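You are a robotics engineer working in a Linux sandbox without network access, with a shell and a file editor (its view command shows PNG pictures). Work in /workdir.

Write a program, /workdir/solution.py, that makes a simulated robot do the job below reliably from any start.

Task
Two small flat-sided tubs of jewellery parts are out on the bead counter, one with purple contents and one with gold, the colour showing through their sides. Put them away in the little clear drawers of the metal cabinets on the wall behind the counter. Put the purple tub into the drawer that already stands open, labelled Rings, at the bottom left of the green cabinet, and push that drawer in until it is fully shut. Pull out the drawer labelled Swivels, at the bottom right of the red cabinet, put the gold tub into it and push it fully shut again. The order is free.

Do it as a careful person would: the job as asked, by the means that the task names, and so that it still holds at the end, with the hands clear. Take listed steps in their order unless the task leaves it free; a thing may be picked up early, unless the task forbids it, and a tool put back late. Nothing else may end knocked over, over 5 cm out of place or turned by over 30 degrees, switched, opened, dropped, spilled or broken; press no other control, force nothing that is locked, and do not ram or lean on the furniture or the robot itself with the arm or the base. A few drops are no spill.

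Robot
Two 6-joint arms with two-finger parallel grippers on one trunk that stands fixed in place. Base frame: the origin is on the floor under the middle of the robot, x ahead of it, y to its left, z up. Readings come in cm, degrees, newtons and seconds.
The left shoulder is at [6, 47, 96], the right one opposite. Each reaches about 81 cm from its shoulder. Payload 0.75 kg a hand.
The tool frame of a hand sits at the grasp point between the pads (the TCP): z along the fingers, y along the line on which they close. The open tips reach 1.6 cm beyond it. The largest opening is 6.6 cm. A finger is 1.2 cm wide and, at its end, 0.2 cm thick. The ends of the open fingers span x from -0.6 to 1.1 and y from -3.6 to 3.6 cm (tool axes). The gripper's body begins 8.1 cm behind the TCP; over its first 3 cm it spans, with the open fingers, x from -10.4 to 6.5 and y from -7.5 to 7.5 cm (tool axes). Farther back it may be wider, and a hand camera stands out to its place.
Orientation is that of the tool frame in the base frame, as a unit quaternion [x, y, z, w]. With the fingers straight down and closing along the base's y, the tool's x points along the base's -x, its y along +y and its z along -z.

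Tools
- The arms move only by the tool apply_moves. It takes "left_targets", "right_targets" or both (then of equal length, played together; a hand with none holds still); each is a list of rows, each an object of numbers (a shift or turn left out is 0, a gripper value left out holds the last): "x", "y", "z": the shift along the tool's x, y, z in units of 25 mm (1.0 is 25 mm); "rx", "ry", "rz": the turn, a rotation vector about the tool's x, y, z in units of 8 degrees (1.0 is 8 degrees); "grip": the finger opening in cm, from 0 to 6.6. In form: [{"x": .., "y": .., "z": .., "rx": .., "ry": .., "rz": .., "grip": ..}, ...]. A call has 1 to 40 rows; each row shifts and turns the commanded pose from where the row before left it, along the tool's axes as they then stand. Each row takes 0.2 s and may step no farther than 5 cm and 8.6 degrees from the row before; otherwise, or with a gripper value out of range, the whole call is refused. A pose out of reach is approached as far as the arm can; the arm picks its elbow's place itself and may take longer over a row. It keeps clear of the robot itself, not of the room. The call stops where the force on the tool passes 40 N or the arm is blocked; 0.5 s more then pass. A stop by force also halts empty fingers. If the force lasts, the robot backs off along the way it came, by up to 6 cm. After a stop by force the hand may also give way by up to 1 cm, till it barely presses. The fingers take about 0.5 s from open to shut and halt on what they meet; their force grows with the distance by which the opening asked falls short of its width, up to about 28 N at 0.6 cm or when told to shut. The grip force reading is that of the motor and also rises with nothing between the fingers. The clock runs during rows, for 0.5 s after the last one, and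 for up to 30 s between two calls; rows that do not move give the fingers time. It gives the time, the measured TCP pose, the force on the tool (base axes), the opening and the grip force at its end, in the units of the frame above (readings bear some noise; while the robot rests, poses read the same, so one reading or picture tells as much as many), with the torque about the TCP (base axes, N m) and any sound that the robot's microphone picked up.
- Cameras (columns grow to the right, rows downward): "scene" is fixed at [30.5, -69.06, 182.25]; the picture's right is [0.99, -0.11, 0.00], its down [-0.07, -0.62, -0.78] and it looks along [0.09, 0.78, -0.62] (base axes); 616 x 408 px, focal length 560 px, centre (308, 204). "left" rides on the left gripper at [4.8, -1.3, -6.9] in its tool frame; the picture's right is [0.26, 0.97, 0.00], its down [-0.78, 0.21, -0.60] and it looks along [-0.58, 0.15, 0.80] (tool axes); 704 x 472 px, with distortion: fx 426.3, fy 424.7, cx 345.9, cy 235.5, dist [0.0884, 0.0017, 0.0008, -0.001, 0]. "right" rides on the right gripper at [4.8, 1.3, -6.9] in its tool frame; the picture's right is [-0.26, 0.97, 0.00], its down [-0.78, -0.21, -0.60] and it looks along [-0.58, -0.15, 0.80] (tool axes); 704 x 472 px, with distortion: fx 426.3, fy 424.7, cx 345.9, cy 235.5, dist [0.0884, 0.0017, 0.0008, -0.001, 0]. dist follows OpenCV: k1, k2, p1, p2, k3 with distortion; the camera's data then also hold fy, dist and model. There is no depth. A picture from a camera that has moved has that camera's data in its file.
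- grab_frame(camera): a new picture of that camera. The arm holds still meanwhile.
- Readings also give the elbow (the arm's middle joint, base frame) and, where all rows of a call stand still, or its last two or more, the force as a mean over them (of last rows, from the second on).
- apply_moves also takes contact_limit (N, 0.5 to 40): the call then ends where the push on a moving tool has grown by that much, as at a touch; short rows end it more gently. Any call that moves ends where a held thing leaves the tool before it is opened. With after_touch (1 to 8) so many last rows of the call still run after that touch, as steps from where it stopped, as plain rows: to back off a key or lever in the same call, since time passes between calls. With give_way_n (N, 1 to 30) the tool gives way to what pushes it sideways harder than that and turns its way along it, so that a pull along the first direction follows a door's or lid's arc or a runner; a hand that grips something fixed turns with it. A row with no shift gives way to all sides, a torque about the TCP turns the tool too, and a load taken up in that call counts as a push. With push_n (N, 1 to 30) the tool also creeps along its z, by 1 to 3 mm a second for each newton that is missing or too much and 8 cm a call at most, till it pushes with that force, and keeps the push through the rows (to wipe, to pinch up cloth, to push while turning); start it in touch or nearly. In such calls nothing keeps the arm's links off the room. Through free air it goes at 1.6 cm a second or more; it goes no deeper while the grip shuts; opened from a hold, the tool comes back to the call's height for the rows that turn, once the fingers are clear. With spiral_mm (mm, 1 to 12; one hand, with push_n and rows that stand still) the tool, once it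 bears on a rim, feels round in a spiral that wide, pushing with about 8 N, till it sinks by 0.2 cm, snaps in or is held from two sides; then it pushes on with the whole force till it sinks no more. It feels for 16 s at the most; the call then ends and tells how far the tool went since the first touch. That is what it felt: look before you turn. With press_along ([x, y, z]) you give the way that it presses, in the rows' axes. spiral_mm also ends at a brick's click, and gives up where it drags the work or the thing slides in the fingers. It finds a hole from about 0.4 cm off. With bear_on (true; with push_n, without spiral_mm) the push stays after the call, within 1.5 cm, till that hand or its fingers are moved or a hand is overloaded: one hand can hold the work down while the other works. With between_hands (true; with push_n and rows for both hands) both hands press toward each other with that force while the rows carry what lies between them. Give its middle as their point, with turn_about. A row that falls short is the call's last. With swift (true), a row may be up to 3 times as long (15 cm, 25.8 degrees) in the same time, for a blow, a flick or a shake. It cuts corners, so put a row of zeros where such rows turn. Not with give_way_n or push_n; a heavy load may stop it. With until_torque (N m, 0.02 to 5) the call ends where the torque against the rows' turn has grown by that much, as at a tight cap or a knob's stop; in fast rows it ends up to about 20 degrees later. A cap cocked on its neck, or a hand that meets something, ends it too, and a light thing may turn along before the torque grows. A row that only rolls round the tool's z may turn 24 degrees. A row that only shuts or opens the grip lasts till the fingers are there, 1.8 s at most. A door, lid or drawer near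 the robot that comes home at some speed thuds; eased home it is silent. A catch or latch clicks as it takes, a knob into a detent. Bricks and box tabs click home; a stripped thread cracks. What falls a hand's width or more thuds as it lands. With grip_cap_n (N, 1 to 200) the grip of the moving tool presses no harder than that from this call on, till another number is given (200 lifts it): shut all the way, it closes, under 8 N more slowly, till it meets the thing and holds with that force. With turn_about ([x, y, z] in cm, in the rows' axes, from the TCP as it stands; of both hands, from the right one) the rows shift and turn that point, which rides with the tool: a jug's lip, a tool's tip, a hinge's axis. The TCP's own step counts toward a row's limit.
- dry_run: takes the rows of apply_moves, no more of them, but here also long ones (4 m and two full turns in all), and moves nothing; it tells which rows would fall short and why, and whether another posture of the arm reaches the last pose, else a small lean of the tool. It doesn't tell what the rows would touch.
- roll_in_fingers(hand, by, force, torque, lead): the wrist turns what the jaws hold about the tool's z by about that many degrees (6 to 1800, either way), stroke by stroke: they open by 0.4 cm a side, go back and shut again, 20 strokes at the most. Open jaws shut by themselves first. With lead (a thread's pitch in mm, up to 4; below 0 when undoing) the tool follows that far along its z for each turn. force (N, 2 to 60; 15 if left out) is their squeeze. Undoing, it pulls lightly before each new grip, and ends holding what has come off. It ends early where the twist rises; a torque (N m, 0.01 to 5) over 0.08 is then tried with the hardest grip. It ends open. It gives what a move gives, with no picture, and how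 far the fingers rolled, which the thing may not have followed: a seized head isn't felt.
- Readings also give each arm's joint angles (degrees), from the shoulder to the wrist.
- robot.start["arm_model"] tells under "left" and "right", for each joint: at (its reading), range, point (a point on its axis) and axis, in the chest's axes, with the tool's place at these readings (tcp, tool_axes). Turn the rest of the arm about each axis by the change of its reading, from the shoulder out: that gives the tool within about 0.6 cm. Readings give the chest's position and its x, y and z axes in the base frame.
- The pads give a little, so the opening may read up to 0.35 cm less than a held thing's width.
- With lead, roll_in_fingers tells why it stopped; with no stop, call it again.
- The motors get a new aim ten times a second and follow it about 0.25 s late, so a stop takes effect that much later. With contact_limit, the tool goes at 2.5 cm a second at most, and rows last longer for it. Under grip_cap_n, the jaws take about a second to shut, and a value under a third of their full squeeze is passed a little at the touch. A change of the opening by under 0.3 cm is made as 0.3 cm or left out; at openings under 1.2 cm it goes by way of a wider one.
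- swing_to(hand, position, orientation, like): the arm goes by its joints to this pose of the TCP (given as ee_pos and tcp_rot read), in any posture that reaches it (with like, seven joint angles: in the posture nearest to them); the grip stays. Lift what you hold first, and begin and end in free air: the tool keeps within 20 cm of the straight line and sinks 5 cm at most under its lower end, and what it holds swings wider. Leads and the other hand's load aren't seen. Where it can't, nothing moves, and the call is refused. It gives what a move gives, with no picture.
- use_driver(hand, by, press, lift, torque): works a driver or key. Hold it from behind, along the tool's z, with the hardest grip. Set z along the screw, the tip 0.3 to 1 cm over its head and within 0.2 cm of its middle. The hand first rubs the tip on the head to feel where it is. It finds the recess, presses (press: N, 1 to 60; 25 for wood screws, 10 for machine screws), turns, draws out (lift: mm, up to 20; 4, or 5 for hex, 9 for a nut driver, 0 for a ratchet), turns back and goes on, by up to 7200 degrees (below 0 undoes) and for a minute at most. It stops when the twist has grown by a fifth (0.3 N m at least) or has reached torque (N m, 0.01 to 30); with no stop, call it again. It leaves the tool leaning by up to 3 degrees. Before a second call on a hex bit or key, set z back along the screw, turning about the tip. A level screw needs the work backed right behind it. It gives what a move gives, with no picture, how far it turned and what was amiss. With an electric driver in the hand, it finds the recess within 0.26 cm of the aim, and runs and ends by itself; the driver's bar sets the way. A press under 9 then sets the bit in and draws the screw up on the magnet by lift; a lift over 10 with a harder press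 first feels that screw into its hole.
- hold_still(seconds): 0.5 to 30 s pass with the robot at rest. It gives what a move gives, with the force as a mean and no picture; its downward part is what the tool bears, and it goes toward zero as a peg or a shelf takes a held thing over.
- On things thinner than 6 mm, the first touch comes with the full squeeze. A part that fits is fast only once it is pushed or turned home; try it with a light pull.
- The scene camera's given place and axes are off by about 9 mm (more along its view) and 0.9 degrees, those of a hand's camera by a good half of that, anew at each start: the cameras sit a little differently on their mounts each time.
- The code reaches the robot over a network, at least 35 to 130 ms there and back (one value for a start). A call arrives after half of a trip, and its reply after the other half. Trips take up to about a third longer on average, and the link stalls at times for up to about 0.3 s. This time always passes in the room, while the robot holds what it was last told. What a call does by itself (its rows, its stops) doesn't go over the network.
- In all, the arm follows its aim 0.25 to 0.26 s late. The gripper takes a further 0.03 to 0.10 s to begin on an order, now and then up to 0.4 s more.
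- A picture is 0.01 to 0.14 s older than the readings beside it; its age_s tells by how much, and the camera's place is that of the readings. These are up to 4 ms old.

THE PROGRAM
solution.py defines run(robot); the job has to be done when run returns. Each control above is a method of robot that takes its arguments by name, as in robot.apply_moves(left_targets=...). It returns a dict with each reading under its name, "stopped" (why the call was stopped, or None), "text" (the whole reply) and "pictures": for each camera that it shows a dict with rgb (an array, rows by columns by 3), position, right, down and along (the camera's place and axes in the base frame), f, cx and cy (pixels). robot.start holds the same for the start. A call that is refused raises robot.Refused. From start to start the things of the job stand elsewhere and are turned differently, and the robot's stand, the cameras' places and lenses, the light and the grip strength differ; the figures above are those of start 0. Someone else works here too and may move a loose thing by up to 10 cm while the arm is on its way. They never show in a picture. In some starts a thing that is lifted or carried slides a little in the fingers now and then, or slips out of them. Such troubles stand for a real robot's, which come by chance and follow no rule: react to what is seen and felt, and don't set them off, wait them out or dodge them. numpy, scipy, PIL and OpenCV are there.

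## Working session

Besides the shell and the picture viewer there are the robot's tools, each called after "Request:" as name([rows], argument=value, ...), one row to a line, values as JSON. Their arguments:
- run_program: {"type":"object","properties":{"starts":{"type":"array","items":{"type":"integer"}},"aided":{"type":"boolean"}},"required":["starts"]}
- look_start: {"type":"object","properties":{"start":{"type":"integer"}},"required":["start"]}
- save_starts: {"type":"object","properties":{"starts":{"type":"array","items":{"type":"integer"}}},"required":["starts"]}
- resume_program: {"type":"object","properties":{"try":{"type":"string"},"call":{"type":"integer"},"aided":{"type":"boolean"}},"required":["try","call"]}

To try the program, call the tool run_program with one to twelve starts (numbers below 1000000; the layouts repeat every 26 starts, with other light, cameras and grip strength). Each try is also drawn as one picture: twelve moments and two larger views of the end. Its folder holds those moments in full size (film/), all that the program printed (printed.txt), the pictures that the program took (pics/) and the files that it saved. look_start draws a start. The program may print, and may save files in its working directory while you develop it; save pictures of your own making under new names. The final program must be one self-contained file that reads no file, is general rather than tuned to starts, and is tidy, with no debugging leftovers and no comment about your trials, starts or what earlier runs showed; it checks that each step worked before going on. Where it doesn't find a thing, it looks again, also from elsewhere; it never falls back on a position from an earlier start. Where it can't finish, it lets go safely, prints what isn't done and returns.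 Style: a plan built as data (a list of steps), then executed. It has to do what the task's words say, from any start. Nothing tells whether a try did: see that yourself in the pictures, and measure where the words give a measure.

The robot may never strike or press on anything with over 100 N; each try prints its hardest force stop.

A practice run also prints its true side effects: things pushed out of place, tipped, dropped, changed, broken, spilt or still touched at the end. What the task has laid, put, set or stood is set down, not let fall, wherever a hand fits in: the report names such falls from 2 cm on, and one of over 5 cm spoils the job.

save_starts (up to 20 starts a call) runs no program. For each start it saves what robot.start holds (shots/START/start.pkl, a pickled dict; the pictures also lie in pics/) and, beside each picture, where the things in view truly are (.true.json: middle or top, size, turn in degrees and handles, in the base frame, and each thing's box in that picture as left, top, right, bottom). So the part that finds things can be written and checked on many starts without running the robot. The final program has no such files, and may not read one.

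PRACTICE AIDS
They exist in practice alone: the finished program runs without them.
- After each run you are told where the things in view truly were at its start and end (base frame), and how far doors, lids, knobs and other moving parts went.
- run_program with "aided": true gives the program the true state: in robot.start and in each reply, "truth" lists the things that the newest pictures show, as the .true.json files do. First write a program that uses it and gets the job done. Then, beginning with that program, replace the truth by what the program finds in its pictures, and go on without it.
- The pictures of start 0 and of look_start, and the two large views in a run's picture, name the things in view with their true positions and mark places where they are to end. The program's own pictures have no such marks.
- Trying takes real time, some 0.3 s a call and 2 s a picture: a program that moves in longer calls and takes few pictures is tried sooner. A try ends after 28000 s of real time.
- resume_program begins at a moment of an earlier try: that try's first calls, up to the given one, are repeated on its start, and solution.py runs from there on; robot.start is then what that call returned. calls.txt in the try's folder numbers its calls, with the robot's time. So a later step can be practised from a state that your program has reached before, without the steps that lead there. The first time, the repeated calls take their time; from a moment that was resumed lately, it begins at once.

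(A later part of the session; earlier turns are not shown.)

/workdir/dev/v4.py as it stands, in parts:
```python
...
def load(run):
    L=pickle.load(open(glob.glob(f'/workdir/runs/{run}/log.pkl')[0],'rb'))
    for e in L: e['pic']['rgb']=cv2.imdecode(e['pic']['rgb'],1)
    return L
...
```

```bash
cd /workdir; sed -n 20,48p runs/027_start1041/calls.txt | cut -c1-200; cat > dev/sheet_final.py <<'E'
import sys, glob, json, os, numpy as np
from PIL import Image, ImageDraw
sys.path.insert(0, '/workdir')
import solution as S
run, starts = sys.argv[1], sys.argv[2:]
rows=[]
for s in starts:
    fs=sorted(f for f in glob.glob(f'/workdir/runs/{run}_start{s}/pics/*.json') if 'scene' not in f and '/000_' not in f and 'true' not in f)
    info=[]
    for f in fs:
        j=json.load(open(f)); info.append((os.path.basename(f), np.round(j['position'],0), np.round(j['along'],1)))
    if len(starts)==1:
        for i in info: print(*i)
E
python dev/sheet_final.py 027 1041
```

```text
20 58.0 s grab_frame
21 62.6 s apply_moves
22 62.7 s grab_frame
23 65.8 s apply_moves
24 65.9 s grab_frame
25 68.3 s apply_moves
26 69.1 s apply_moves
27 69.1 s grab_frame
28 70.8 s apply_moves
29 72.2 s apply_moves
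30 73.5 s apply_moves
31 75.1 s apply_moves
32 76.1 s apply_moves
33 78.1 s apply_moves
34 78.2 s grab_frame
35 80.7 s apply_moves
36 80.8 s grab_frame
37 83.9 s apply_moves
38 85.1 s apply_moves
39 86.5 s apply_moves
40 91.1 s apply_moves
41 94.0 s apply_moves
42 95.6 s apply_moves
43 96.8 s apply_moves
44 96.9 s grab_frame
45 99.7 s apply_moves
46 101.3 s apply_moves
47 101.4 s grab_frame
48 105.1 s apply_moves
005_right.json [ 45. -24. 120.] [ 0.5  0.1 -0.9]
007_right.json [ 37. -17. 122.] [-0.   0.2 -1. ]
010_right.json [ 45. -24. 120.] [ 0.5  0.2 -0.8]
014_right.json [ 30. -27. 109.] [ 0.3  0.5 -0.8]
018_right.json [ 30. -27. 100.] [ 0.3  0.5 -0.8]
025_right.json [ 30. -27. 108.] [ 0.3  0.5 -0.8]
028_right.json [ 45. -24. 120.] [ 0.5  0.2 -0.8]
030_right.json [ 56. -24. 119.] [ 0.2  0.3 -0.9]
034_right.json [ 56. -24. 116.] [ 0.2  0.2 -1. ]
042_right.json [ 45. -24. 120.] [ 0.5  0.2 -0.8]
045_right.json [ 45. -24. 120.] [ 0.5  0.2 -0.8]
055_right.json [ 55. -24. 112.] [ 0.4  0.2 -0.9]
059_right.json [ 45. -10. 120.] [ 0.5  0.2 -0.8]
063_right.json [ 54. -10. 112.] [ 0.4  0.2 -0.9]
065_right.json [ 57. -10. 108.] [ 0.4  0.2 -0.9]
077_right.json [ 45. -10. 120.] [ 0.5  0.2 -0.9]
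080_right.json [ 45. -10. 120.] [ 0.5  0.2 -0.8]
084_right.json [ 28. -18. 108.] [ 0.1  0.6 -0.8]
088_right.json [ 28. -18. 100.] [ 0.1  0.6 -0.8]
095_right.json [ 28. -18. 108.] [ 0.   0.6 -0.8]
098_right.json [ 45. -10. 120.] [ 0.5  0.2 -0.8]
104_right.json [ 55. -10. 119.] [ 0.3  0.2 -0.9]
107_right.json [ 56. -10. 115.] [ 0.2  0.2 -1. ]
115_right.json [ 45. -10. 120.] [ 0.5  0.2 -0.9]
117_right.json [ 45. -10. 120.] [ 0.5  0.2 -0.8]
127_right.json [ 55. -10. 111.] [ 0.5  0.2 -0.9]
```

```bash
cd /workdir; cat > dev/sheet_final.py <<'E'
import sys, glob, json, os, numpy as np
from PIL import Image, ImageDraw
run, starts = sys.argv[1], sys.argv[2:]
tiles=[]
for s in starts:
    fs=sorted(f for f in glob.glob(f'/workdir/runs/{run}_start{s}/pics/*.json') if 'scene' not in f and '/000_' not in f and 'true' not in f)
    P=[json.load(open(f))['position'] for f in fs]
    face=lambda p: 40<p[0]<49 and p[2]>117
    over=lambda p: p[0]>51 and p[2]>113
    for k in range(2,len(fs)):
        if face(P[k]) and over(P[k-1]) and over(P[k-2]):
            im=Image.open(fs[k][:-5]+'.png').convert('RGB').resize((352,236))
            ImageDraw.Draw(im).text((4,4),f'{s} {os.path.basename(fs[k])[:-5]}',fill=(255,255,0))
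            tiles.append(im)
W=4
sheet=Image.new('RGB',(352*W,236*((len(tiles)+W-1)//W)))
for i,t in enumerate(tiles): sheet.paste(t,(352*(i%W),236*(i//W)))
sheet.save(f'/workdir/dev/sheet_{run}.png'); print(len(tiles))
E
python dev/sheet_final.py 027 1041 1042 1043 1047 1049 1051
python - <<'E'
from PIL import Image
a=Image.open('/workdir/runs/027_start1041/pics/000_right.png'); a.save('/workdir/dev/stain_check.png')
E
```

```text
12
```

View /workdir/dev/sheet_027.png

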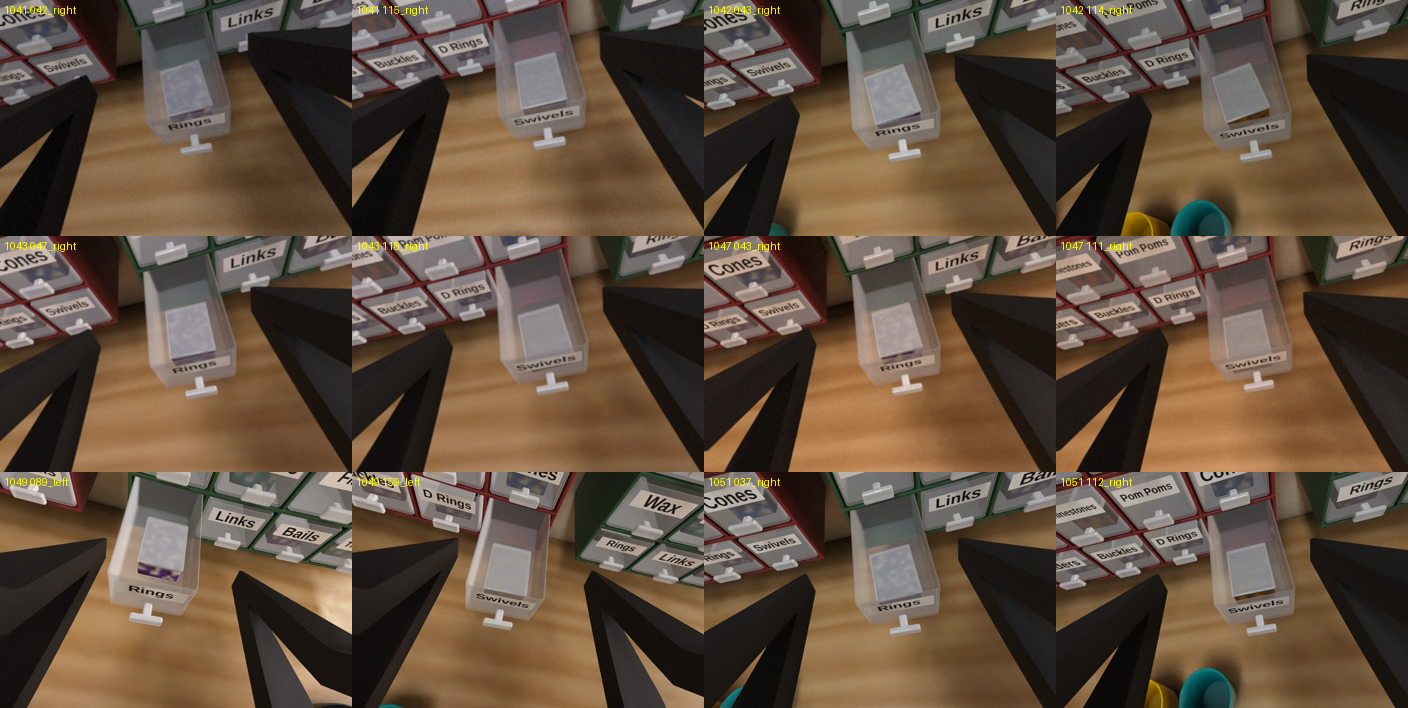

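View /workdir/dev/stain_check.png

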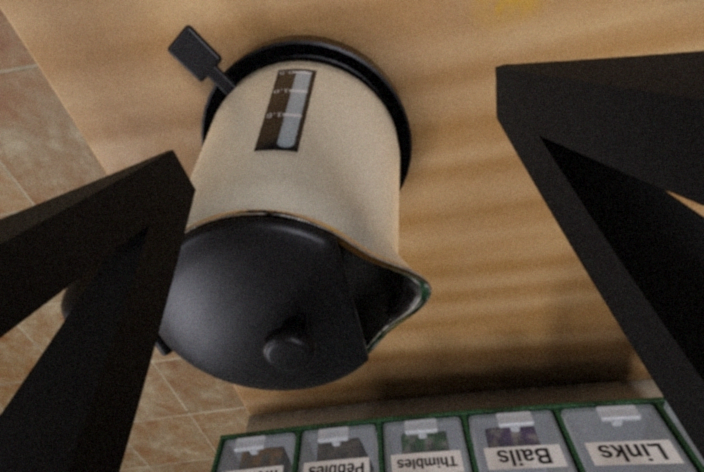

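Request:
run_program(starts=[1052,1053,1054,1055,1056,1057,1058,1059,1060,1061,1062,1063])

```text
start 1052: the program ran to its end; ended at 205 s after 103 calls; force stops 0; side effects: none; picture: runs/028_start1052/film.png
truly, at the start (base frame, cm): rings tub middle [28.7, -1.2, 87.4], turned -22.0 degrees; rings compartment top [59.6, -2.8, 98.8], turned -90.0 degrees; rings drawer middle [61.4, -2.8, 100.4], slid to 11.5 (shut 0.0, open 11.5); swivels drawer middle [72.9, 11.2, 100.4], slid to 0.0 (shut 0.0, open 11.5); swivels tub middle [35.3, 15.1, 87.4], turned -130.0 degrees; kettle lid middle [41.1, -33.5, 107.5], turned to -0.0 degrees (shut 0.0, open 82.0); kettle middle [41.0, -36.3, 97.4], turned -90.0 degrees; kettle switch middle [31.3, -38.7, 89.8], turned to 0.0 degrees (shut 0.0, open 14.0); sequin bowl middle [47.1, 53.0, 88.8], turned 0.0 degrees; spare jar cap middle [38.0, 71.0, 94.1], turned -90.0 degrees; kettle base middle [41.0, -33.2, 87.1], turned -90.0 degrees; sequin spoon middle [45.1, 39.0, 86.7], turned 0.0 degrees; portion cup middle [45.1, 29.0, 89.3], turned 0.0 degrees; spare jar middle [38.0, 71.0, 90.2], turned -90.0 degrees; seals tub middle [70.1, -43.8, 113.5], turned -87.0 degrees; portion cup middle [45.1, 20.0, 89.3], turned 0.0 degrees
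truly, at the end (base frame, cm): rings tub middle [70.6, -2.6, 100.3], turned 99.0 degrees; rings drawer middle [72.9, -2.8, 100.4], slid to -0.0 (shut 0.0, open 11.5); swivels drawer middle [72.9, 11.2, 100.4], slid to -0.0 (shut 0.0, open 11.5); swivels tub middle [69.9, 11.3, 100.3], turned 87.0 degrees; kettle lid middle [41.1, -33.5, 107.5], turned to -0.0 degrees (shut 0.0, open 82.0); kettle middle [41.0, -36.3, 97.4], turned -90.0 degrees; kettle switch middle [31.3, -38.7, 89.8], turned to 0.0 degrees (shut 0.0, open 14.0); kettle base middle [41.0, -33.2, 87.1], turned -90.0 degrees; portion cup middle [45.1, 29.0, 89.3], turned 0.0 degrees; seals tub middle [70.1, -43.8, 113.5], turned -87.0 degrees; berries tub middle [70.1, -35.6, 120.1], turned -87.0 degrees; frames tub middle [70.1, -35.6, 113.5], turned -94.0 degrees; coins tub middle [70.1, -43.8, 106.9], turned -92.0 degrees; seals drawer middle [72.9, -43.8, 113.6], slid to 0.0 (shut 0.0, open 11.5); nibs tub middle [70.1, 27.6, 126.7], turned -88.0 degrees; chains drawer middle [72.9, 35.8, 113.6], slid to -0.0 (shut 0.0, open 11.5)
truly, parts that move: rings drawer slides from 0 (shut) to 115 (open) mm: 115 at the start, -0 to 115 on the way, -0 at the end; swivels drawer slides from 0 (shut) to 115 (open) mm: 0 at the start, 0 to 115 on the way, -0 at the end; kettle lid turns from 0 (shut) to 82 (open) degrees: -0 at the start, -0 to -0 on the way, -0 at the end; kettle switch turns from 0 (shut) to 14 (open) degrees: 0 at the start, 0 to 0 on the way, 0 at the end; snow drawer slides from 0 (shut) to 115 (open) mm: -0 at the start, -0 to -0 on the way, -0 at the end; wax drawer slides from 0 (shut) to 115 (open) mm: 0 at the start, 0 to 0 on the way, 0 at the end; crowns drawer slides from 0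 (shut) to 115 (open) mm: 0 at the start, 0 to 0 on the way, 0 at the end; suns drawer slides from 0 (shut) to 115 (open) mm: 0 at the start, 0 to 0 on the way, 0 at the end
Both tubs are put away and both drawers are shut.

start 1053: the program ran to its end; ended at 223 s after 109 calls; force stops 1, the hardest at 40 N; side effects: none; picture: runs/028_start1053/film.png
truly, at the start (base frame, cm): rings tub middle [32.8, -4.5, 87.4], turned 135.0 degrees; rings drawer middle [61.4, -2.8, 100.4], slid to 11.5 (shut 0.0, open 11.5); swivels drawer middle [72.9, 11.2, 100.4], slid to 0.0 (shut 0.0, open 11.5); swivels tub middle [40.9, 6.3, 87.4], turned 153.0 degrees; swivels compartment top [71.1, 11.2, 98.8], turned -90.0 degrees; kettle lid middle [41.1, -33.5, 107.5], turned to -0.0 degrees (shut 0.0, open 82.0); kettle middle [41.0, -36.3, 97.4], turned -90.0 degrees; kettle switch middle [31.3, -38.7, 89.8], turned to 0.0 degrees (shut 0.0, open 14.0); sequin bowl middle [45.8, 53.0, 88.8], turned 0.0 degrees; spare jar cap middle [38.0, 71.0, 94.1], turned -90.0 degrees; kettle base middle [41.0, -33.2, 87.1], turned -90.0 degrees; sequin spoon middle [43.8, 39.0, 86.7], turned 0.0 degrees; portion cup middle [43.8, 29.0, 89.3], turned 0.0 degrees; spare jar middle [38.0, 71.0, 90.2], turned -90.0 degrees; seals tub middle [70.1, -43.8, 113.5], turned -87.0 degrees; portion cup middle [43.8, 20.0, 89.3], turned 0.0 degrees
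truly, at the end (base frame, cm): rings tub middle [71.1, -2.3, 100.3], turned -85.0 degrees; rings compartment top [71.1, -2.8, 98.8], turned -90.0 degrees; rings drawer middle [72.9, -2.8, 100.4], slid to -0.0 (shut 0.0, open 11.5); swivels drawer middle [72.9, 11.2, 100.4], slid to -0.0 (shut 0.0, open 11.5); swivels tub middle [70.0, 11.4, 100.3], turned -93.0 degrees; swivels compartment top [71.1, 11.2, 98.8], turned -90.0 degrees; kettle lid middle [41.1, -33.5, 107.5], turned to -0.0 degrees (shut 0.0, open 82.0); kettle middle [41.0, -36.3, 97.4], turned -90.0 degrees; kettle switch middle [31.3, -38.7, 89.8], turned to 0.0 degrees (shut 0.0, open 14.0); sequin bowl middle [45.8, 53.0, 88.8], turned 0.0 degrees; kettle base middle [41.0, -33.2, 87.1], turned -90.0 degrees; sequin spoon middle [43.8, 39.0, 86.7], turned 0.0 degrees; fins tub middle [70.1, -43.8, 126.7], turned -92.0 degrees; seals tub middle [70.1, -43.8, 113.5], turned -87.0 degrees; portion cup middle [43.8, 29.0, 89.3], turned 0.0 degrees; berries tub middle [70.1, -35.6, 120.1], turned -87.0 degrees
truly, parts that move: rings drawer slides from 0 (shut) to 115 (open) mm: 115 at the start, -0 to 115 on the way, -0 at the end; swivels drawer slides from 0 (shut) to 115 (open) mm: 0 at the start, 0 to 115 on the way, -0 at the end; kettle lid turns from 0 (shut) to 82 (open) degrees: -0 at the start, -0 to -0 on the way, -0 at the end; kettle switch turns from 0 (shut) to 14 (open) degrees: 0 at the start, 0 to 0 on the way, 0 at the end; snow drawer slides from 0 (shut) to 115 (open) mm: -0 at the start, -0 to -0 on the way, -0 at the end; wax drawer slides from 0 (shut) to 115 (open) mm: 0 at the start, 0 to 0 on the way, 0 at the end; crowns drawer slides from 0 (shut) to 115 (open) mm: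 0 at the start, 0 to 0 on the way, 0 at the end; suns drawer slides from 0 (shut) to 115 (open) mm: 0 at the start, 0 to 0 on the way, 0 at the end
Both tubs are put away and both drawers are shut.

start 1054: the program ran to its end; ended at 238 s after 117 calls; force stops 0; side effects: none; picture: runs/028_start1054/film.png
truly, at the start (base frame, cm): rings tub middle [33.9, -23.5, 87.4], turned 43.0 degrees; rings drawer middle [61.4, -22.8, 100.4], slid to 11.5 (shut 0.0, open 11.5); swivels drawer middle [72.9, -8.8, 100.4], slid to 0.0 (shut 0.0, open 11.5); swivels tub middle [40.1, -15.4, 87.4], turned -83.0 degrees; swivels compartment top [71.1, -8.8, 98.8], turned -90.0 degrees; kettle lid middle [41.1, -53.5, 107.5], turned to -0.0 degrees (shut 0.0, open 82.0); spare jar cap middle [38.0, 51.0, 94.1], turned -90.0 degrees; kettle middle [41.0, -56.3, 97.4], turned -90.0 degrees; glass gravel jar cap middle [38.0, 63.0, 94.1], turned -90.0 degrees; spare jar middle [38.0, 51.0, 90.2], turned -90.0 degrees; kettle switch middle [31.3, -58.7, 89.8], turned to 0.0 degrees (shut 0.0, open 14.0); kettle base middle [41.0, -53.2, 87.1], turned -90.0 degrees; glass gravel jar middle [38.0, 63.0, 90.2], turned -90.0 degrees; measuring jug middle [51.5, 65.0, 93.2], turned 0.0 degrees; bead jar cap middle [38.0, 75.0, 94.1], turned -90.0 degrees; sequin bowl middle [49.6, 33.0, 88.8], turned 0.0 degrees
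truly, at the end (base frame, cm): rings drawer middle [72.9, -22.8, 100.4], slid to -0.0 (shut 0.0, open 11.5); swivels drawer middle [72.9, -8.8, 100.4], slid to -0.0 (shut 0.0, open 11.5); swivels tub middle [70.9, -8.8, 100.3], turned -93.0 degrees; swivels compartment top [71.1, -8.8, 98.8], turned -90.0 degrees; kettle lid middle [41.1, -53.5, 107.5], turned to -0.0 degrees (shut 0.0, open 82.0); spare jar cap middle [38.0, 51.0, 94.1], turned -90.0 degrees; glass gravel jar cap middle [38.0, 63.0, 94.1], turned -90.0 degrees; spare jar middle [38.0, 51.0, 90.2], turned -90.0 degrees; kettle middle [41.0, -56.3, 97.4], turned -90.0 degrees; glass gravel jar middle [38.0, 63.0, 90.2], turned -90.0 degrees; measuring jug middle [51.5, 65.0, 93.2], turned 0.0 degrees; kettle base middle [41.0, -53.2, 87.1], turned -90.0 degrees; bead jar cap middle [38.0, 75.0, 94.1], turned -90.0 degrees; sequin bowl middle [49.6, 33.0, 88.8], turned 0.0 degrees; flowers tub middle [70.1, -47.4, 120.1], turned -90.0 degrees; paws tub middle [70.1, -47.4, 126.7], turned -91.0 degrees
truly, parts that move: rings drawer slides from 0 (shut) to 115 (open) mm: 115 at the start, -0 to 115 on the way, -0 at the end; swivels drawer slides from 0 (shut) to 115 (open) mm: 0 at the start, 0 to 113.2 on the way, -0 at the end; kettle lid turns from 0 (shut) to 82 (open) degrees: -0 at the start, -0 to -0 on the way, -0 at the end; kettle switch turns from 0 (shut) to 14 (open) degrees: 0 at the start, 0 to 0 on the way, 0 at the end; snow drawer slides from 0 (shut) to 115 (open) mm: -0 at the start, -0 to -0 on the way, -0 at the end; wax drawer slides from 0 (shut) to 115 (open) mm: 0 at the start, 0 to 0 on the way, 0 at the end; crowns drawer slides from 0 (shut) to 115 (open) mm: 0 at the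 start, 0 to 0 on the way, 0 at the end; suns drawer slides from 0 (shut) to 115 (open) mm: 0 at the start, 0 to 0 on the way, 0 at the end
Both tubs are put away and both drawers are shut.

start 1055: the program ran to its end; ended at 185 s after 106 calls; force stops 1, the hardest at 40 N; side effects: none; picture: runs/028_start1055/film.png
truly, at the start (base frame, cm): rings tub middle [30.9, 16.0, 87.4], turned -180.0 degrees; rings compartment top [59.6, 12.2, 98.8], turned -90.0 degrees; rings drawer middle [61.4, 12.2, 100.4], slid to 11.5 (shut 0.0, open 11.5); swivels drawer middle [72.9, 26.2, 100.4], slid to 0.0 (shut 0.0, open 11.5); swivels tub middle [30.6, 26.3, 87.4], turned 116.0 degrees; kettle lid middle [41.1, -18.5, 107.5], turned to -0.0 degrees (shut 0.0, open 82.0); kettle switch middle [31.3, -23.7, 89.8], turned to 0.0 degrees (shut 0.0, open 14.0); kettle middle [41.0, -21.3, 97.4], turned -90.0 degrees; portion cup middle [36.0, 40.6, 89.3], turned 0.0 degrees; portion cup middle [36.0, 49.6, 89.3], turned 0.0 degrees; kettle base middle [41.0, -18.2, 87.1], turned -90.0 degrees; axles tub middle [70.1, 26.2, 133.3], turned -91.0 degrees; wheels tub middle [70.1, 34.4, 133.3], turned -89.0 degrees; nibs tub middle [70.1, 42.6, 126.7], turned -88.0 degrees; bugles drawer middle [72.9, 26.2, 120.2], slid to -0.0 (shut 0.0, open 11.5); numbers drawer middle [72.9, 26.2, 126.8], slid to -0.0 (shut 0.0, open 11.5)
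truly, at the end (base frame, cm): rings tub middle [71.5, 12.8, 100.3], turned 89.0 degrees; rings drawer middle [72.9, 12.2, 100.4], slid to -0.0 (shut 0.0, open 11.5); swivels drawer middle [72.9, 26.2, 100.4], slid to -0.0 (shut 0.0, open 11.5); swivels tub middle [71.4, 26.3, 100.3], turned 90.0 degrees; kettle lid middle [41.1, -18.5, 107.5], turned to -0.0 degrees (shut 0.0, open 82.0); portion cup middle [36.0, 40.6, 89.3], turned 0.0 degrees; kettle switch middle [31.3, -23.7, 89.8], turned to 0.0 degrees (shut 0.0, open 14.0); kettle middle [41.0, -21.3, 97.4], turned -90.0 degrees; tubes tub middle [70.1, 50.8, 120.1], turned -91.0 degrees; staples tub middle [70.1, 50.8, 126.7], turned -93.0 degrees; nibs tub middle [70.1, 42.6, 126.7], turned -88.0 degrees; hinges tub middle [70.1, 50.8, 133.3], turned -89.0 degrees; knobs tub middle [70.1, 42.6, 133.3], turned -92.0 degrees; tacks tub middle [70.1, 59.0, 126.7], turned -92.0 degrees; tubes drawer middle [72.9, 50.8, 120.2], slid to -0.0 (shut 0.0, open 11.5); discs drawer middle [72.9, 42.6, 120.2], slid to 0.0 (shut 0.0, open 11.5)
truly, parts that move: rings drawer slides from 0 (shut) to 115 (open) mm: 115 at the start, -0 to 115 on the way, -0 at the end; swivels drawer slides from 0 (shut) to 115 (open) mm: 0 at the start, 0 to 113.4 on the way, -0 at the end; kettle lid turns from 0 (shut) to 82 (open) degrees: -0 at the start, -0 to -0 on the way, -0 at the end; kettle switch turns from 0 (shut) to 14 (open) degrees: 0 at the start, 0 to 0 on the way, 0 at the end; bugles drawer slides from 0 (shut) to 115 (open) mm: -0 at the start, -0 to -0 on the way, -0 at the end; numbers drawer slides from 0 (shut) to 115 (open) mm: -0 at the start, -0 to -0 on the way, -0 at the end; snow drawer slides from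 0 (shut) to 115 (open) mm: -0 at the start, -0 to -0 on the way, -0 at the end; wax drawer slides from 0 (shut) to 115 (open) mm: 0 at the start, 0 to 0 on the way, 0 at the end
Both tubs are put away and both drawers are shut.

start 1056: the program ran to its end; ended at 217 s after 113 calls; force stops 1, the hardest at 40 N; side effects: none; picture: runs/028_start1056/film.png
truly, at the start (base frame, cm): rings tub middle [26.7, 6.8, 87.4], turned -48.0 degrees; rings compartment top [59.6, 7.2, 98.8], turned -90.0 degrees; rings drawer middle [61.4, 7.2, 100.4], slid to 11.5 (shut 0.0, open 11.5); swivels drawer middle [72.9, 21.2, 100.4], slid to 0.0 (shut 0.0, open 11.5); swivels tub middle [35.4, 22.9, 87.4], turned 86.0 degrees; swivels compartment top [71.1, 21.2, 98.8], turned -90.0 degrees; kettle lid middle [41.1, -23.5, 107.5], turned to -0.0 degrees (shut 0.0, open 82.0); kettle switch middle [31.3, -28.7, 89.8], turned to 0.0 degrees (shut 0.0, open 14.0); kettle middle [41.0, -26.3, 97.4], turned -90.0 degrees; portion cup middle [48.2, 39.0, 89.3], turned 0.0 degrees; sequin spoon middle [48.2, 49.0, 86.7], turned 0.0 degrees; portion cup middle [48.2, 30.0, 89.3], turned 0.0 degrees; sequin bowl middle [50.2, 63.0, 88.8], turned 0.0 degrees; kettle base middle [41.0, -23.2, 87.1], turned -90.0 degrees; chains tub middle [70.1, 45.8, 113.5], turned -92.0 degrees; tubes tub middle [70.1, 45.8, 120.1], turned -91.0 degrees
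truly, at the end (base frame, cm): rings tub middle [72.4, 7.1, 100.3], turned -90.0 degrees; rings compartment top [71.1, 7.2, 98.8], turned -90.0 degrees; rings drawer middle [72.9, 7.2, 100.4], slid to -0.0 (shut 0.0, open 11.5); swivels drawer middle [72.9, 21.2, 100.4], slid to -0.0 (shut 0.0, open 11.5); swivels tub middle [71.3, 21.1, 100.3], turned -90.0 degrees; swivels compartment top [71.1, 21.2, 98.8], turned -90.0 degrees; kettle lid middle [41.1, -23.5, 107.5], turned to -0.0 degrees (shut 0.0, open 82.0); kettle switch middle [31.3, -28.7, 89.8], turned to 0.0 degrees (shut 0.0, open 14.0); kettle middle [41.0, -26.3, 97.4], turned -90.0 degrees; portion cup middle [48.2, 39.0, 89.3], turned 0.0 degrees; tubes tub middle [70.1, 45.8, 120.1], turned -91.0 degrees; staples tub middle [70.1, 45.8, 126.7], turned -93.0 degrees; chains tub middle [70.1, 45.8, 113.5], turned -92.0 degrees; tacks tub middle [70.1, 54.0, 126.7], turned -92.0 degrees; lockets tub middle [70.1, 54.0, 113.5], turned -88.0 degrees; sequin spoon middle [48.2, 49.0, 86.7], turned 0.0 degrees
truly, parts that move: rings drawer slides from 0 (shut) to 115 (open) mm: 115 at the start, -0 to 115 on the way, -0 at the end; swivels drawer slides from 0 (shut) to 115 (open) mm: 0 at the start, 0 to 114.5 on the way, -0 at the end; kettle lid turns from 0 (shut) to 82 (open) degrees: -0 at the start, -0 to -0 on the way, -0 at the end; kettle switch turns from 0 (shut) to 14 (open) degrees: 0 at the start, 0 to 0 on the way, 0 at the end; snow drawer slides from 0 (shut) to 115 (open) mm: -0 at the start, -0 to -0 on the way, -0 at the end; wax drawer slides from 0 (shut) to 115 (open) mm: 0 at the start, 0 to 0 on the way, 0 at the end; suns drawer slides from 0 (shut) to 115 (open) mm: 0 at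 the start, 0 to 0 on the way, 0 at the end; crowns drawer slides from 0 (shut) to 115 (open) mm: 0 at the start, 0 to 0 on the way, 0 at the end
Both tubs are put away and both drawers are shut.

start 1057: the program ran to its end; ended at 192 s after 99 calls; force stops 1, the hardest at 40 N; side effects: none; picture: runs/028_start1057/film.png
truly, at the start (base frame, cm): rings tub middle [30.3, 0.7, 87.4], turned 64.0 degrees; rings compartment top [59.6, 7.2, 98.8], turned -90.0 degrees; rings drawer middle [61.4, 7.2, 100.4], slid to 11.5 (shut 0.0, open 11.5); swivels drawer middle [72.9, 21.2, 100.4], slid to 0.0 (shut 0.0, open 11.5); swivels tub middle [29.6, 8.9, 87.4], turned -118.0 degrees; swivels compartment top [71.1, 21.2, 98.8], turned -90.0 degrees; kettle lid middle [41.1, -23.5, 107.5], turned to -0.0 degrees (shut 0.0, open 82.0); kettle switch middle [31.3, -28.7, 89.8], turned to 0.0 degrees (shut 0.0, open 14.0); kettle middle [41.0, -26.3, 97.4], turned -90.0 degrees; portion cup middle [47.1, 39.0, 89.3], turned 0.0 degrees; sequin spoon middle [47.1, 49.0, 86.7], turned 0.0 degrees; portion cup middle [47.1, 30.0, 89.3], turned 0.0 degrees; sequin bowl middle [49.1, 63.0, 88.8], turned 0.0 degrees; kettle base middle [41.0, -23.2, 87.1], turned -90.0 degrees; chains tub middle [70.1, 45.8, 113.5], turned -92.0 degrees; tubes tub middle [70.1, 45.8, 120.1], turned -91.0 degrees
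truly, at the end (base frame, cm): rings tub middle [70.5, 7.2, 100.3], turned 90.0 degrees; rings compartment top [71.1, 7.2, 98.8], turned -90.0 degrees; rings drawer middle [72.9, 7.2, 100.4], slid to -0.0 (shut 0.0, open 11.5); swivels drawer middle [72.9, 21.2, 100.4], slid to -0.0 (shut 0.0, open 11.5); swivels tub middle [72.0, 21.1, 100.3], turned 90.0 degrees; swivels compartment top [71.1, 21.2, 98.8], turned -90.0 degrees; kettle lid middle [41.1, -23.5, 107.5], turned to -0.0 degrees (shut 0.0, open 82.0); kettle switch middle [31.3, -28.7, 89.8], turned to 0.0 degrees (shut 0.0, open 14.0); kettle middle [41.0, -26.3, 97.4], turned -90.0 degrees; portion cup middle [47.1, 39.0, 89.3], turned 0.0 degrees; tubes tub middle [70.1, 45.8, 120.1], turned -91.0 degrees; sequin spoon middle [47.1, 49.0, 86.7], turned 0.0 degrees; staples tub middle [70.1, 45.8, 126.7], turned -93.0 degrees; chains tub middle [70.1, 45.8, 113.5], turned -92.0 degrees; tacks tub middle [70.1, 54.0, 126.7], turned -92.0 degrees; portion cup middle [47.1, 30.0, 89.3], turned 0.0 degrees
truly, parts that move: rings drawer slides from 0 (shut) to 115 (open) mm: 115 at the start, -0 to 115 on the way, -0 at the end; swivels drawer slides from 0 (shut) to 115 (open) mm: 0 at the start, 0 to 111.4 on the way, -0 at the end; kettle lid turns from 0 (shut) to 82 (open) degrees: -0 at the start, -0 to -0 on the way, -0 at the end; kettle switch turns from 0 (shut) to 14 (open) degrees: 0 at the start, 0 to 0 on the way, 0 at the end; snow drawer slides from 0 (shut) to 115 (open) mm: -0 at the start, -0 to -0 on the way, -0 at the end; wax drawer slides from 0 (shut) to 115 (open) mm: 0 at the start, 0 to 0 on the way, 0 at the end; suns drawer slides from 0 (shut) to 115 (open) mm: 0 at the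 start, 0 to 0 on the way, 0 at the end; crowns drawer slides from 0 (shut) to 115 (open) mm: 0 at the start, 0 to 0 on the way, 0 at the end
Both tubs are put away and both drawers are shut.

start 1058: the program ran to its end; ended at 213 s after 124 calls; force stops 1, the hardest at 40 N; side effects: none; picture: runs/028_start1058/film.png
truly, at the start (base frame, cm): rings tub middle [29.4, -15.7, 87.4], turned 170.0 degrees; rings compartment top [59.6, -12.8, 98.8], turned -90.0 degrees; rings drawer middle [61.4, -12.8, 100.4], slid to 11.5 (shut 0.0, open 11.5); swivels drawer middle [72.9, 1.2, 100.4], slid to 0.0 (shut 0.0, open 11.5); swivels tub middle [34.9, -6.0, 87.4], turned -103.0 degrees; swivels compartment top [71.1, 1.2, 98.8], turned -90.0 degrees; kettle lid middle [41.1, -43.5, 107.5], turned to -0.0 degrees (shut 0.0, open 82.0); kettle middle [41.0, -46.3, 97.4], turned -90.0 degrees; kettle switch middle [31.3, -48.7, 89.8], turned to 0.0 degrees (shut 0.0, open 14.0); spare jar cap middle [38.0, 61.0, 94.1], turned -90.0 degrees; spare jar middle [38.0, 61.0, 90.2], turned -90.0 degrees; kettle base middle [41.0, -43.2, 87.1], turned -90.0 degrees; sequin bowl middle [48.7, 43.0, 88.8], turned 0.0 degrees; glass gravel jar cap middle [38.0, 73.0, 94.1], turned -90.0 degrees; glass gravel jar middle [38.0, 73.0, 90.2], turned -90.0 degrees; sequin spoon middle [46.7, 29.0, 86.7], turned 0.0 degrees
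truly, at the end (base frame, cm): rings tub middle [71.0, -12.8, 100.3], turned -91.0 degrees; rings drawer middle [72.9, -12.8, 100.4], slid to -0.0 (shut 0.0, open 11.5); swivels drawer middle [72.9, 1.2, 100.4], slid to -0.0 (shut 0.0, open 11.5); swivels tub middle [71.0, 0.5, 100.3], turned -85.0 degrees; swivels compartment top [71.1, 1.2, 98.8], turned -90.0 degrees; kettle lid middle [41.1, -43.5, 107.5], turned to -0.0 degrees (shut 0.0, open 82.0); kettle middle [41.0, -46.3, 97.4], turned -90.0 degrees; spare jar cap middle [38.0, 61.0, 94.1], turned -90.0 degrees; kettle switch middle [31.3, -48.7, 89.8], turned to 0.0 degrees (shut 0.0, open 14.0); spare jar middle [38.0, 61.0, 90.2], turned -90.0 degrees; kettle base middle [41.0, -43.2, 87.1], turned -90.0 degrees; sequin bowl middle [48.7, 43.0, 88.8], turned 0.0 degrees; glass gravel jar cap middle [38.0, 73.0, 94.1], turned -90.0 degrees; moons tub middle [70.1, 42.2, 120.1], turned -93.0 degrees; washers tub middle [70.1, 42.2, 126.7], turned -91.0 degrees; cameos tub middle [70.1, 42.2, 113.5], turned -89.0 degrees
truly, parts that move: rings drawer slides from 0 (shut) to 115 (open) mm: 115 at the start, -0 to 115 on the way, -0 at the end; swivels drawer slides from 0 (shut) to 115 (open) mm: 0 at the start, 0 to 115 on the way, -0 at the end; kettle lid turns from 0 (shut) to 82 (open) degrees: -0 at the start, -0 to -0 on the way, -0 at the end; kettle switch turns from 0 (shut) to 14 (open) degrees: 0 at the start, 0 to 0 on the way, 0 at the end; snow drawer slides from 0 (shut) to 115 (open) mm: -0 at the start, -0 to -0 on the way, -0 at the end; crowns drawer slides from 0 (shut) to 115 (open) mm: 0 at the start, 0 to 0 on the way, 0 at the end; wax drawer slides from 0 (shut) to 115 (open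) mm: 0 at the start, 0 to 0 on the way, 0 at the end; suns drawer slides from 0 (shut) to 115 (open) mm: 0 at the start, 0 to 0 on the way, 0 at the end
Both tubs are put away and both drawers are shut.

start 1059: the program ran to its end; ended at 201 s after 104 calls; force stops 0; side effects: none; picture: runs/028_start1059/film.png
truly, at the start (base frame, cm): rings tub middle [29.8, -8.7, 87.4], turned 92.0 degrees; rings drawer middle [61.4, -2.8, 100.4], slid to 11.5 (shut 0.0, open 11.5); swivels drawer middle [72.9, 11.2, 100.4], slid to 0.0 (shut 0.0, open 11.5); swivels tub middle [39.9, 3.2, 87.4], turned 154.0 degrees; kettle lid middle [41.1, -33.5, 107.5], turned to -0.0 degrees (shut 0.0, open 82.0); kettle middle [41.0, -36.3, 97.4], turned -90.0 degrees; kettle switch middle [31.3, -38.7, 89.8], turned to 0.0 degrees (shut 0.0, open 14.0); sequin bowl middle [47.3, 53.0, 88.8], turned 0.0 degrees; spare jar cap middle [38.0, 71.0, 94.1], turned -90.0 degrees; kettle base middle [41.0, -33.2, 87.1], turned -90.0 degrees; sequin spoon middle [45.3, 39.0, 86.7], turned 0.0 degrees; portion cup middle [45.3, 29.0, 89.3], turned 0.0 degrees; spare jar middle [38.0, 71.0, 90.2], turned -90.0 degrees; lockets tub middle [70.1, 44.0, 113.5], turned -88.0 degrees; cameos tub middle [70.1, 52.2, 113.5], turned -89.0 degrees; moons tub middle [70.1, 52.2, 120.1], turned -93.0 degrees
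truly, at the end (base frame, cm): rings tub middle [72.2, -2.2, 100.3], turned 93.0 degrees; rings compartment top [71.1, -2.8, 98.8], turned -90.0 degrees; rings drawer middle [72.9, -2.8, 100.4], slid to -0.0 (shut 0.0, open 11.5); swivels drawer middle [72.9, 11.2, 100.4], slid to -0.0 (shut 0.0, open 11.5); swivels tub middle [71.1, 11.4, 100.3], turned 90.0 degrees; swivels compartment top [71.1, 11.2, 98.8], turned -90.0 degrees; kettle lid middle [41.1, -33.5, 107.5], turned to -0.0 degrees (shut 0.0, open 82.0); kettle middle [41.0, -36.3, 97.4], turned -90.0 degrees; kettle switch middle [31.3, -38.7, 89.8], turned to 0.0 degrees (shut 0.0, open 14.0); spare jar cap middle [38.0, 71.0, 94.1], turned -90.0 degrees; sequin bowl middle [47.3, 53.0, 88.8], turned 0.0 degrees; moons tub middle [70.1, 52.2, 120.1], turned -93.0 degrees; kettle base middle [41.0, -33.2, 87.1], turned -90.0 degrees; sequin spoon middle [45.3, 39.0, 86.7], turned 0.0 degrees; tacks tub middle [70.1, 44.0, 126.7], turned -92.0 degrees; washers tub middle [70.1, 52.2, 126.7], turned -91.0 degrees
truly, parts that move: rings drawer slides from 0 (shut) to 115 (open) mm: 115 at the start, -0 to 115 on the way, -0 at the end; swivels drawer slides from 0 (shut) to 115 (open) mm: 0 at the start, 0 to 115 on the way, -0 at the end; kettle lid turns from 0 (shut) to 82 (open) degrees: -0 at the start, -0 to -0 on the way, -0 at the end; kettle switch turns from 0 (shut) to 14 (open) degrees: 0 at the start, 0 to 0 on the way, 0 at the end; snow drawer slides from 0 (shut) to 115 (open) mm: -0 at the start, -0 to -0 on the way, -0 at the end; wax drawer slides from 0 (shut) to 115 (open) mm: 0 at the start, 0 to 0 on the way, 0 at the end; crowns drawer slides from 0 (shut) to 115 (open) mm: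 0 at the start, 0 to 0 on the way, 0 at the end; suns drawer slides from 0 (shut) to 115 (open) mm: 0 at the start, 0 to 0 on the way, 0 at the end
Both tubs are put away and both drawers are shut.

start 1060: the program ran to its end; ended at 182 s after 96 calls; force stops 0; side effects: none; picture: runs/028_start1060/film.png
truly, at the start (base frame, cm): rings tub middle [28.8, 3.2, 87.4], turned 65.0 degrees; rings compartment top [59.6, 2.2, 98.8], turned -90.0 degrees; rings drawer middle [61.4, 2.2, 100.4], slid to 11.5 (shut 0.0, open 11.5); swivels drawer middle [72.9, 16.2, 100.4], slid to 0.0 (shut 0.0, open 11.5); swivels tub middle [35.4, 14.4, 87.4], turned 28.0 degrees; kettle lid middle [41.1, -28.5, 107.5], turned to -0.0 degrees (shut 0.0, open 82.0); portion cup middle [36.0, 37.8, 89.3], turned 0.0 degrees; kettle middle [41.0, -31.3, 97.4], turned -90.0 degrees; kettle switch middle [31.3, -33.7, 89.8], turned to 0.0 degrees (shut 0.0, open 14.0); sequin spoon middle [36.0, 47.8, 86.7], turned 0.0 degrees; sequin bowl middle [38.0, 61.8, 88.8], turned 0.0 degrees; portion cup middle [36.0, 28.8, 89.3], turned 0.0 degrees; kettle base middle [41.0, -28.2, 87.1], turned -90.0 degrees; spare jar cap middle [38.0, 76.0, 94.1], turned -90.0 degrees; spare jar middle [38.0, 76.0, 90.2], turned -90.0 degrees; seals tub middle [70.1, -38.8, 113.5], turned -87.0 degrees
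truly, at the end (base frame, cm): rings tub middle [71.0, 1.7, 100.3], turned 98.0 degrees; rings drawer middle [72.9, 2.2, 100.4], slid to -0.0 (shut 0.0, open 11.5); swivels drawer middle [72.9, 16.2, 100.4], slid to -0.0 (shut 0.0, open 11.5); swivels tub middle [70.8, 16.0, 100.3], turned -90.0 degrees; swivels compartment top [71.1, 16.2, 98.8], turned -90.0 degrees; kettle lid middle [41.1, -28.5, 107.5], turned to -0.0 degrees (shut 0.0, open 82.0); kettle middle [41.0, -31.3, 97.4], turned -90.0 degrees; kettle switch middle [31.3, -33.7, 89.8], turned to 0.0 degrees (shut 0.0, open 14.0); kettle base middle [41.0, -28.2, 87.1], turned -90.0 degrees; nibs tub middle [70.1, 32.6, 126.7], turned -88.0 degrees; seals tub middle [70.1, -38.8, 113.5], turned -87.0 degrees; cords tub middle [70.1, 32.6, 113.5], turned -94.0 degrees; chains drawer middle [72.9, 40.8, 113.6], slid to -0.0 (shut 0.0, open 11.5); coins tub middle [70.1, -38.8, 106.9], turned -92.0 degrees; rhinestones tub middle [70.1, 32.6, 106.9], turned -92.0 degrees; discs drawer middle [72.9, 32.6, 120.2], slid to 0.0 (shut 0.0, open 11.5)
truly, parts that move: rings drawer slides from 0 (shut) to 115 (open) mm: 115 at the start, -0 to 115 on the way, -0 at the end; swivels drawer slides from 0 (shut) to 115 (open) mm: 0 at the start, 0 to 114.5 on the way, -0 at the end; kettle lid turns from 0 (shut) to 82 (open) degrees: -0 at the start, -0 to -0 on the way, -0 at the end; kettle switch turns from 0 (shut) to 14 (open) degrees: 0 at the start, 0 to 0 on the way, 0 at the end; snow drawer slides from 0 (shut) to 115 (open) mm: -0 at the start, -0 to -0 on the way, -0 at the end; wax drawer slides from 0 (shut) to 115 (open) mm: 0 at the start, 0 to 0 on the way, 0 at the end; crowns drawer slides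 from 0 (shut) to 115 (open) mm: 0 at the start, 0 to 0 on the way, 0 at the end; suns drawer slides from 0 (shut) to 115 (open) mm: 0 at the start, 0 to 0 on the way, 0 at the end
Both tubs are put away and both drawers are shut.

start 1061: the program ran to its end; ended at 336 s after 175 calls; force stops 1, the hardest at 40 N; side effects: none; picture: runs/028_start1061/film.png
truly, at the start (base frame, cm): rings tub middle [40.5, -2.1, 87.4], turned 122.0 degrees; rings compartment top [59.6, 2.2, 98.8], turned -90.0 degrees; rings drawer middle [61.4, 2.2, 100.4], slid to 11.5 (shut 0.0, open 11.5); swivels drawer middle [72.9, 16.2, 100.4], slid to 0.0 (shut 0.0, open 11.5); swivels tub middle [34.8, 9.6, 87.4], turned -44.0 degrees; kettle lid middle [41.1, -28.5, 107.5], turned to -0.0 degrees (shut 0.0, open 82.0); kettle middle [41.0, -31.3, 97.4], turned -90.0 degrees; kettle switch middle [31.3, -33.7, 89.8], turned to 0.0 degrees (shut 0.0, open 14.0); portion cup middle [46.9, 34.0, 89.3], turned 0.0 degrees; sequin spoon middle [46.9, 44.0, 86.7], turned 0.0 degrees; sequin bowl middle [48.9, 58.0, 88.8], turned 0.0 degrees; kettle base middle [41.0, -28.2, 87.1], turned -90.0 degrees; spare jar cap middle [38.0, 76.0, 94.1], turned -90.0 degrees; portion cup middle [46.9, 25.0, 89.3], turned 0.0 degrees; spare jar middle [38.0, 76.0, 90.2], turned -90.0 degrees; lockets tub middle [70.1, 49.0, 113.5], turned -88.0 degrees
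truly, at the end (base frame, cm): rings tub middle [70.3, 1.6, 100.3], turned -85.0 degrees; rings compartment top [71.1, 2.2, 98.8], turned -90.0 degrees; rings drawer middle [72.9, 2.2, 100.4], slid to -0.0 (shut 0.0, open 11.5); swivels drawer middle [72.9, 16.2, 100.4], slid to -0.0 (shut 0.0, open 11.5); swivels tub middle [71.3, 16.2, 100.3], turned 93.0 degrees; kettle lid middle [41.1, -28.5, 107.5], turned to -0.0 degrees (shut 0.0, open 82.0); kettle middle [41.0, -31.3, 97.4], turned -90.0 degrees; kettle switch middle [31.3, -33.7, 89.8], turned to 0.0 degrees (shut 0.0, open 14.0); portion cup middle [46.9, 34.0, 89.3], turned 0.0 degrees; tacks tub middle [70.1, 49.0, 126.7], turned -92.0 degrees; tubes tub middle [70.1, 40.8, 120.1], turned -91.0 degrees; sequin bowl middle [48.9, 58.0, 88.8], turned 0.0 degrees; lockets tub middle [70.1, 49.0, 113.5], turned -88.0 degrees; staples tub middle [70.1, 40.8, 126.7], turned -93.0 degrees; sequin spoon middle [46.9, 44.0, 86.7], turned 0.0 degrees; chains tub middle [70.1, 40.8, 113.5], turned -92.0 degrees
truly, parts that move: rings drawer slides from 0 (shut) to 115 (open) mm: 115 at the start, -0 to 115 on the way, -0 at the end; swivels drawer slides from 0 (shut) to 115 (open) mm: 0 at the start, 0 to 114.8 on the way, -0 at the end; kettle lid turns from 0 (shut) to 82 (open) degrees: -0 at the start, -0 to -0 on the way, -0 at the end; kettle switch turns from 0 (shut) to 14 (open) degrees: 0 at the start, 0 to 0 on the way, 0 at the end; snow drawer slides from 0 (shut) to 115 (open) mm: -0 at the start, -0 to -0 on the way, -0 at the end; wax drawer slides from 0 (shut) to 115 (open) mm: 0 at the start, 0 to 0 on the way, 0 at the end; crowns drawer slides from 0 (shut) to 115 (open) mm: 0 at the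 start, 0 to 0 on the way, 0 at the end; suns drawer slides from 0 (shut) to 115 (open) mm: 0 at the start, 0 to 0 on the way, 0 at the end
Trying to put the purple tub into the Rings drawer: the tub slipped out of the fingers.
Trying to put the purple tub into the Rings drawer: the tub slipped out of the fingers.
Both tubs are put away and both drawers are shut.

start 1062: the program ran to its end; ended at 202 s after 109 calls; force stops 1, the hardest at 40 N; side effects: none; picture: runs/028_start1062/film.png
truly, at the start (base frame, cm): rings tub middle [28.7, 2.6, 87.4], turned 171.0 degrees; rings compartment top [59.6, -2.8, 98.8], turned -90.0 degrees; rings drawer middle [61.4, -2.8, 100.4], slid to 11.5 (shut 0.0, open 11.5); swivels drawer middle [72.9, 11.2, 100.4], slid to 0.0 (shut 0.0, open 11.5); swivels tub middle [36.1, 7.2, 87.4], turned 13.0 degrees; kettle lid middle [41.1, -33.5, 107.5], turned to -0.0 degrees (shut 0.0, open 82.0); kettle middle [41.0, -36.3, 97.4], turned -90.0 degrees; kettle switch middle [31.3, -38.7, 89.8], turned to 0.0 degrees (shut 0.0, open 14.0); sequin bowl middle [38.0, 55.8, 88.8], turned 0.0 degrees; sequin spoon middle [36.0, 41.8, 86.7], turned 0.0 degrees; portion cup middle [36.0, 31.8, 89.3], turned 0.0 degrees; spare jar cap middle [38.0, 71.0, 94.1], turned -90.0 degrees; kettle base middle [41.0, -33.2, 87.1], turned -90.0 degrees; spare jar middle [38.0, 71.0, 90.2], turned -90.0 degrees; portion cup middle [36.0, 22.8, 89.3], turned 0.0 degrees; seals tub middle [70.1, -43.8, 113.5], turned -87.0 degrees
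truly, at the end (base frame, cm): rings tub middle [70.2, -2.5, 100.3], turned -84.0 degrees; rings drawer middle [72.9, -2.8, 100.4], slid to -0.0 (shut 0.0, open 11.5); swivels drawer middle [72.9, 11.2, 100.4], slid to -0.0 (shut 0.0, open 11.5); swivels tub middle [70.5, 11.2, 100.3], turned -92.0 degrees; swivels compartment top [71.1, 11.2, 98.8], turned -90.0 degrees; kettle lid middle [41.1, -33.5, 107.5], turned to -0.0 degrees (shut 0.0, open 82.0); kettle middle [41.0, -36.3, 97.4], turned -90.0 degrees; kettle switch middle [31.3, -38.7, 89.8], turned to 0.0 degrees (shut 0.0, open 14.0); sequin bowl middle [38.0, 55.8, 88.8], turned 0.0 degrees; sequin spoon middle [36.0, 41.8, 86.7], turned 0.0 degrees; spare jar cap middle [38.0, 71.0, 94.1], turned -90.0 degrees; portion cup middle [36.0, 31.8, 89.3], turned 0.0 degrees; moons tub middle [70.1, 52.2, 120.1], turned -93.0 degrees; kettle base middle [41.0, -33.2, 87.1], turned -90.0 degrees; tacks tub middle [70.1, 44.0, 126.7], turned -92.0 degrees; washers tub middle [70.1, 52.2, 126.7], turned -91.0 degrees
truly, parts that move: rings drawer slides from 0 (shut) to 115 (open) mm: 115 at the start, -0 to 115 on the way, -0 at the end; swivels drawer slides from 0 (shut) to 115 (open) mm: 0 at the start, 0 to 112.6 on the way, -0 at the end; kettle lid turns from 0 (shut) to 82 (open) degrees: -0 at the start, -0 to -0 on the way, -0 at the end; kettle switch turns from 0 (shut) to 14 (open) degrees: 0 at the start, 0 to 0 on the way, 0 at the end; snow drawer slides from 0 (shut) to 115 (open) mm: -0 at the start, -0 to -0 on the way, -0 at the end; wax drawer slides from 0 (shut) to 115 (open) mm: 0 at the start, 0 to 0 on the way, 0 at the end; suns drawer slides from 0 (shut) to 115 (open) mm: 0 at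 the start, 0 to 0 on the way, 0 at the end; crowns drawer slides from 0 (shut) to 115 (open) mm: 0 at the start, 0 to 0 on the way, 0 at the end
Both tubs are put away and both drawers are shut.

start 1063: the program ran to its end; ended at 220 s after 113 calls; force stops 0; side effects: none; picture: runs/028_start1063/film.png
truly, at the start (base frame, cm): rings tub middle [38.8, -0.6, 87.4], turned -8.0 degrees; rings compartment top [59.6, 2.2, 98.8], turned -90.0 degrees; rings drawer middle [61.4, 2.2, 100.4], slid to 11.5 (shut 0.0, open 11.5); swivels drawer middle [72.9, 16.2, 100.4], slid to 0.0 (shut 0.0, open 11.5); swivels tub middle [38.4, 8.1, 87.4], turned -93.0 degrees; kettle lid middle [41.1, -28.5, 107.5], turned to -0.0 degrees (shut 0.0, open 82.0); kettle middle [41.0, -31.3, 97.4], turned -90.0 degrees; kettle switch middle [31.3, -33.7, 89.8], turned to 0.0 degrees (shut 0.0, open 14.0); portion cup middle [44.1, 34.0, 89.3], turned 0.0 degrees; sequin spoon middle [44.1, 44.0, 86.7], turned 0.0 degrees; sequin bowl middle [46.1, 58.0, 88.8], turned 0.0 degrees; kettle base middle [41.0, -28.2, 87.1], turned -90.0 degrees; spare jar cap middle [38.0, 76.0, 94.1], turned -90.0 degrees; portion cup middle [44.1, 25.0, 89.3], turned 0.0 degrees; spare jar middle [38.0, 76.0, 90.2], turned -90.0 degrees; seals tub middle [70.1, -38.8, 113.5], turned -87.0 degrees
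truly, at the end (base frame, cm): rings tub middle [71.2, 1.7, 100.3], turned 81.0 degrees; rings compartment top [71.1, 2.2, 98.8], turned -90.0 degrees; rings drawer middle [72.9, 2.2, 100.4], slid to -0.0 (shut 0.0, open 11.5); swivels drawer middle [72.9, 16.2, 100.4], slid to -0.0 (shut 0.0, open 11.5); swivels tub middle [70.1, 16.2, 100.3], turned 90.0 degrees; swivels compartment top [71.1, 16.2, 98.8], turned -90.0 degrees; kettle lid middle [41.1, -28.5, 107.5], turned to -0.0 degrees (shut 0.0, open 82.0); kettle middle [41.0, -31.3, 97.4], turned -90.0 degrees; kettle switch middle [31.3, -33.7, 89.8], turned to 0.0 degrees (shut 0.0, open 14.0); kettle base middle [41.0, -28.2, 87.1], turned -90.0 degrees; portion cup middle [44.1, 34.0, 89.3], turned 0.0 degrees; sequin spoon middle [44.1, 44.0, 86.7], turned 0.0 degrees; portion cup middle [44.1, 25.0, 89.3], turned 0.0 degrees; seals tub middle [70.1, -38.8, 113.5], turned -87.0 degrees; nibs tub middle [70.1, 32.6, 126.7], turned -88.0 degrees; cords tub middle [70.1, 32.6, 113.5], turned -94.0 degrees
truly, parts that move: rings drawer slides from 0 (shut) to 115 (open) mm: 115 at the start, -0 to 115 on the way, -0 at the end; swivels drawer slides from 0 (shut) to 115 (open) mm: 0 at the start, 0 to 115 on the way, -0 at the end; kettle lid turns from 0 (shut) to 82 (open) degrees: -0 at the start, -0 to -0 on the way, -0 at the end; kettle switch turns from 0 (shut) to 14 (open) degrees: 0 at the start, 0 to 0 on the way, 0 at the end; snow drawer slides from 0 (shut) to 115 (open) mm: -0 at the start, -0 to -0 on the way, -0 at the end; wax drawer slides from 0 (shut) to 115 (open) mm: 0 at the start, 0 to 0 on the way, 0 at the end; suns drawer slides from 0 (shut) to 115 (open) mm: 0 at the start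, 0 to 0 on the way, 0 at the end; crowns drawer slides from 0 (shut) to 115 (open) mm: 0 at the start, 0 to 0 on the way, 0 at the end
Both tubs are put away and both drawers are shut.
```

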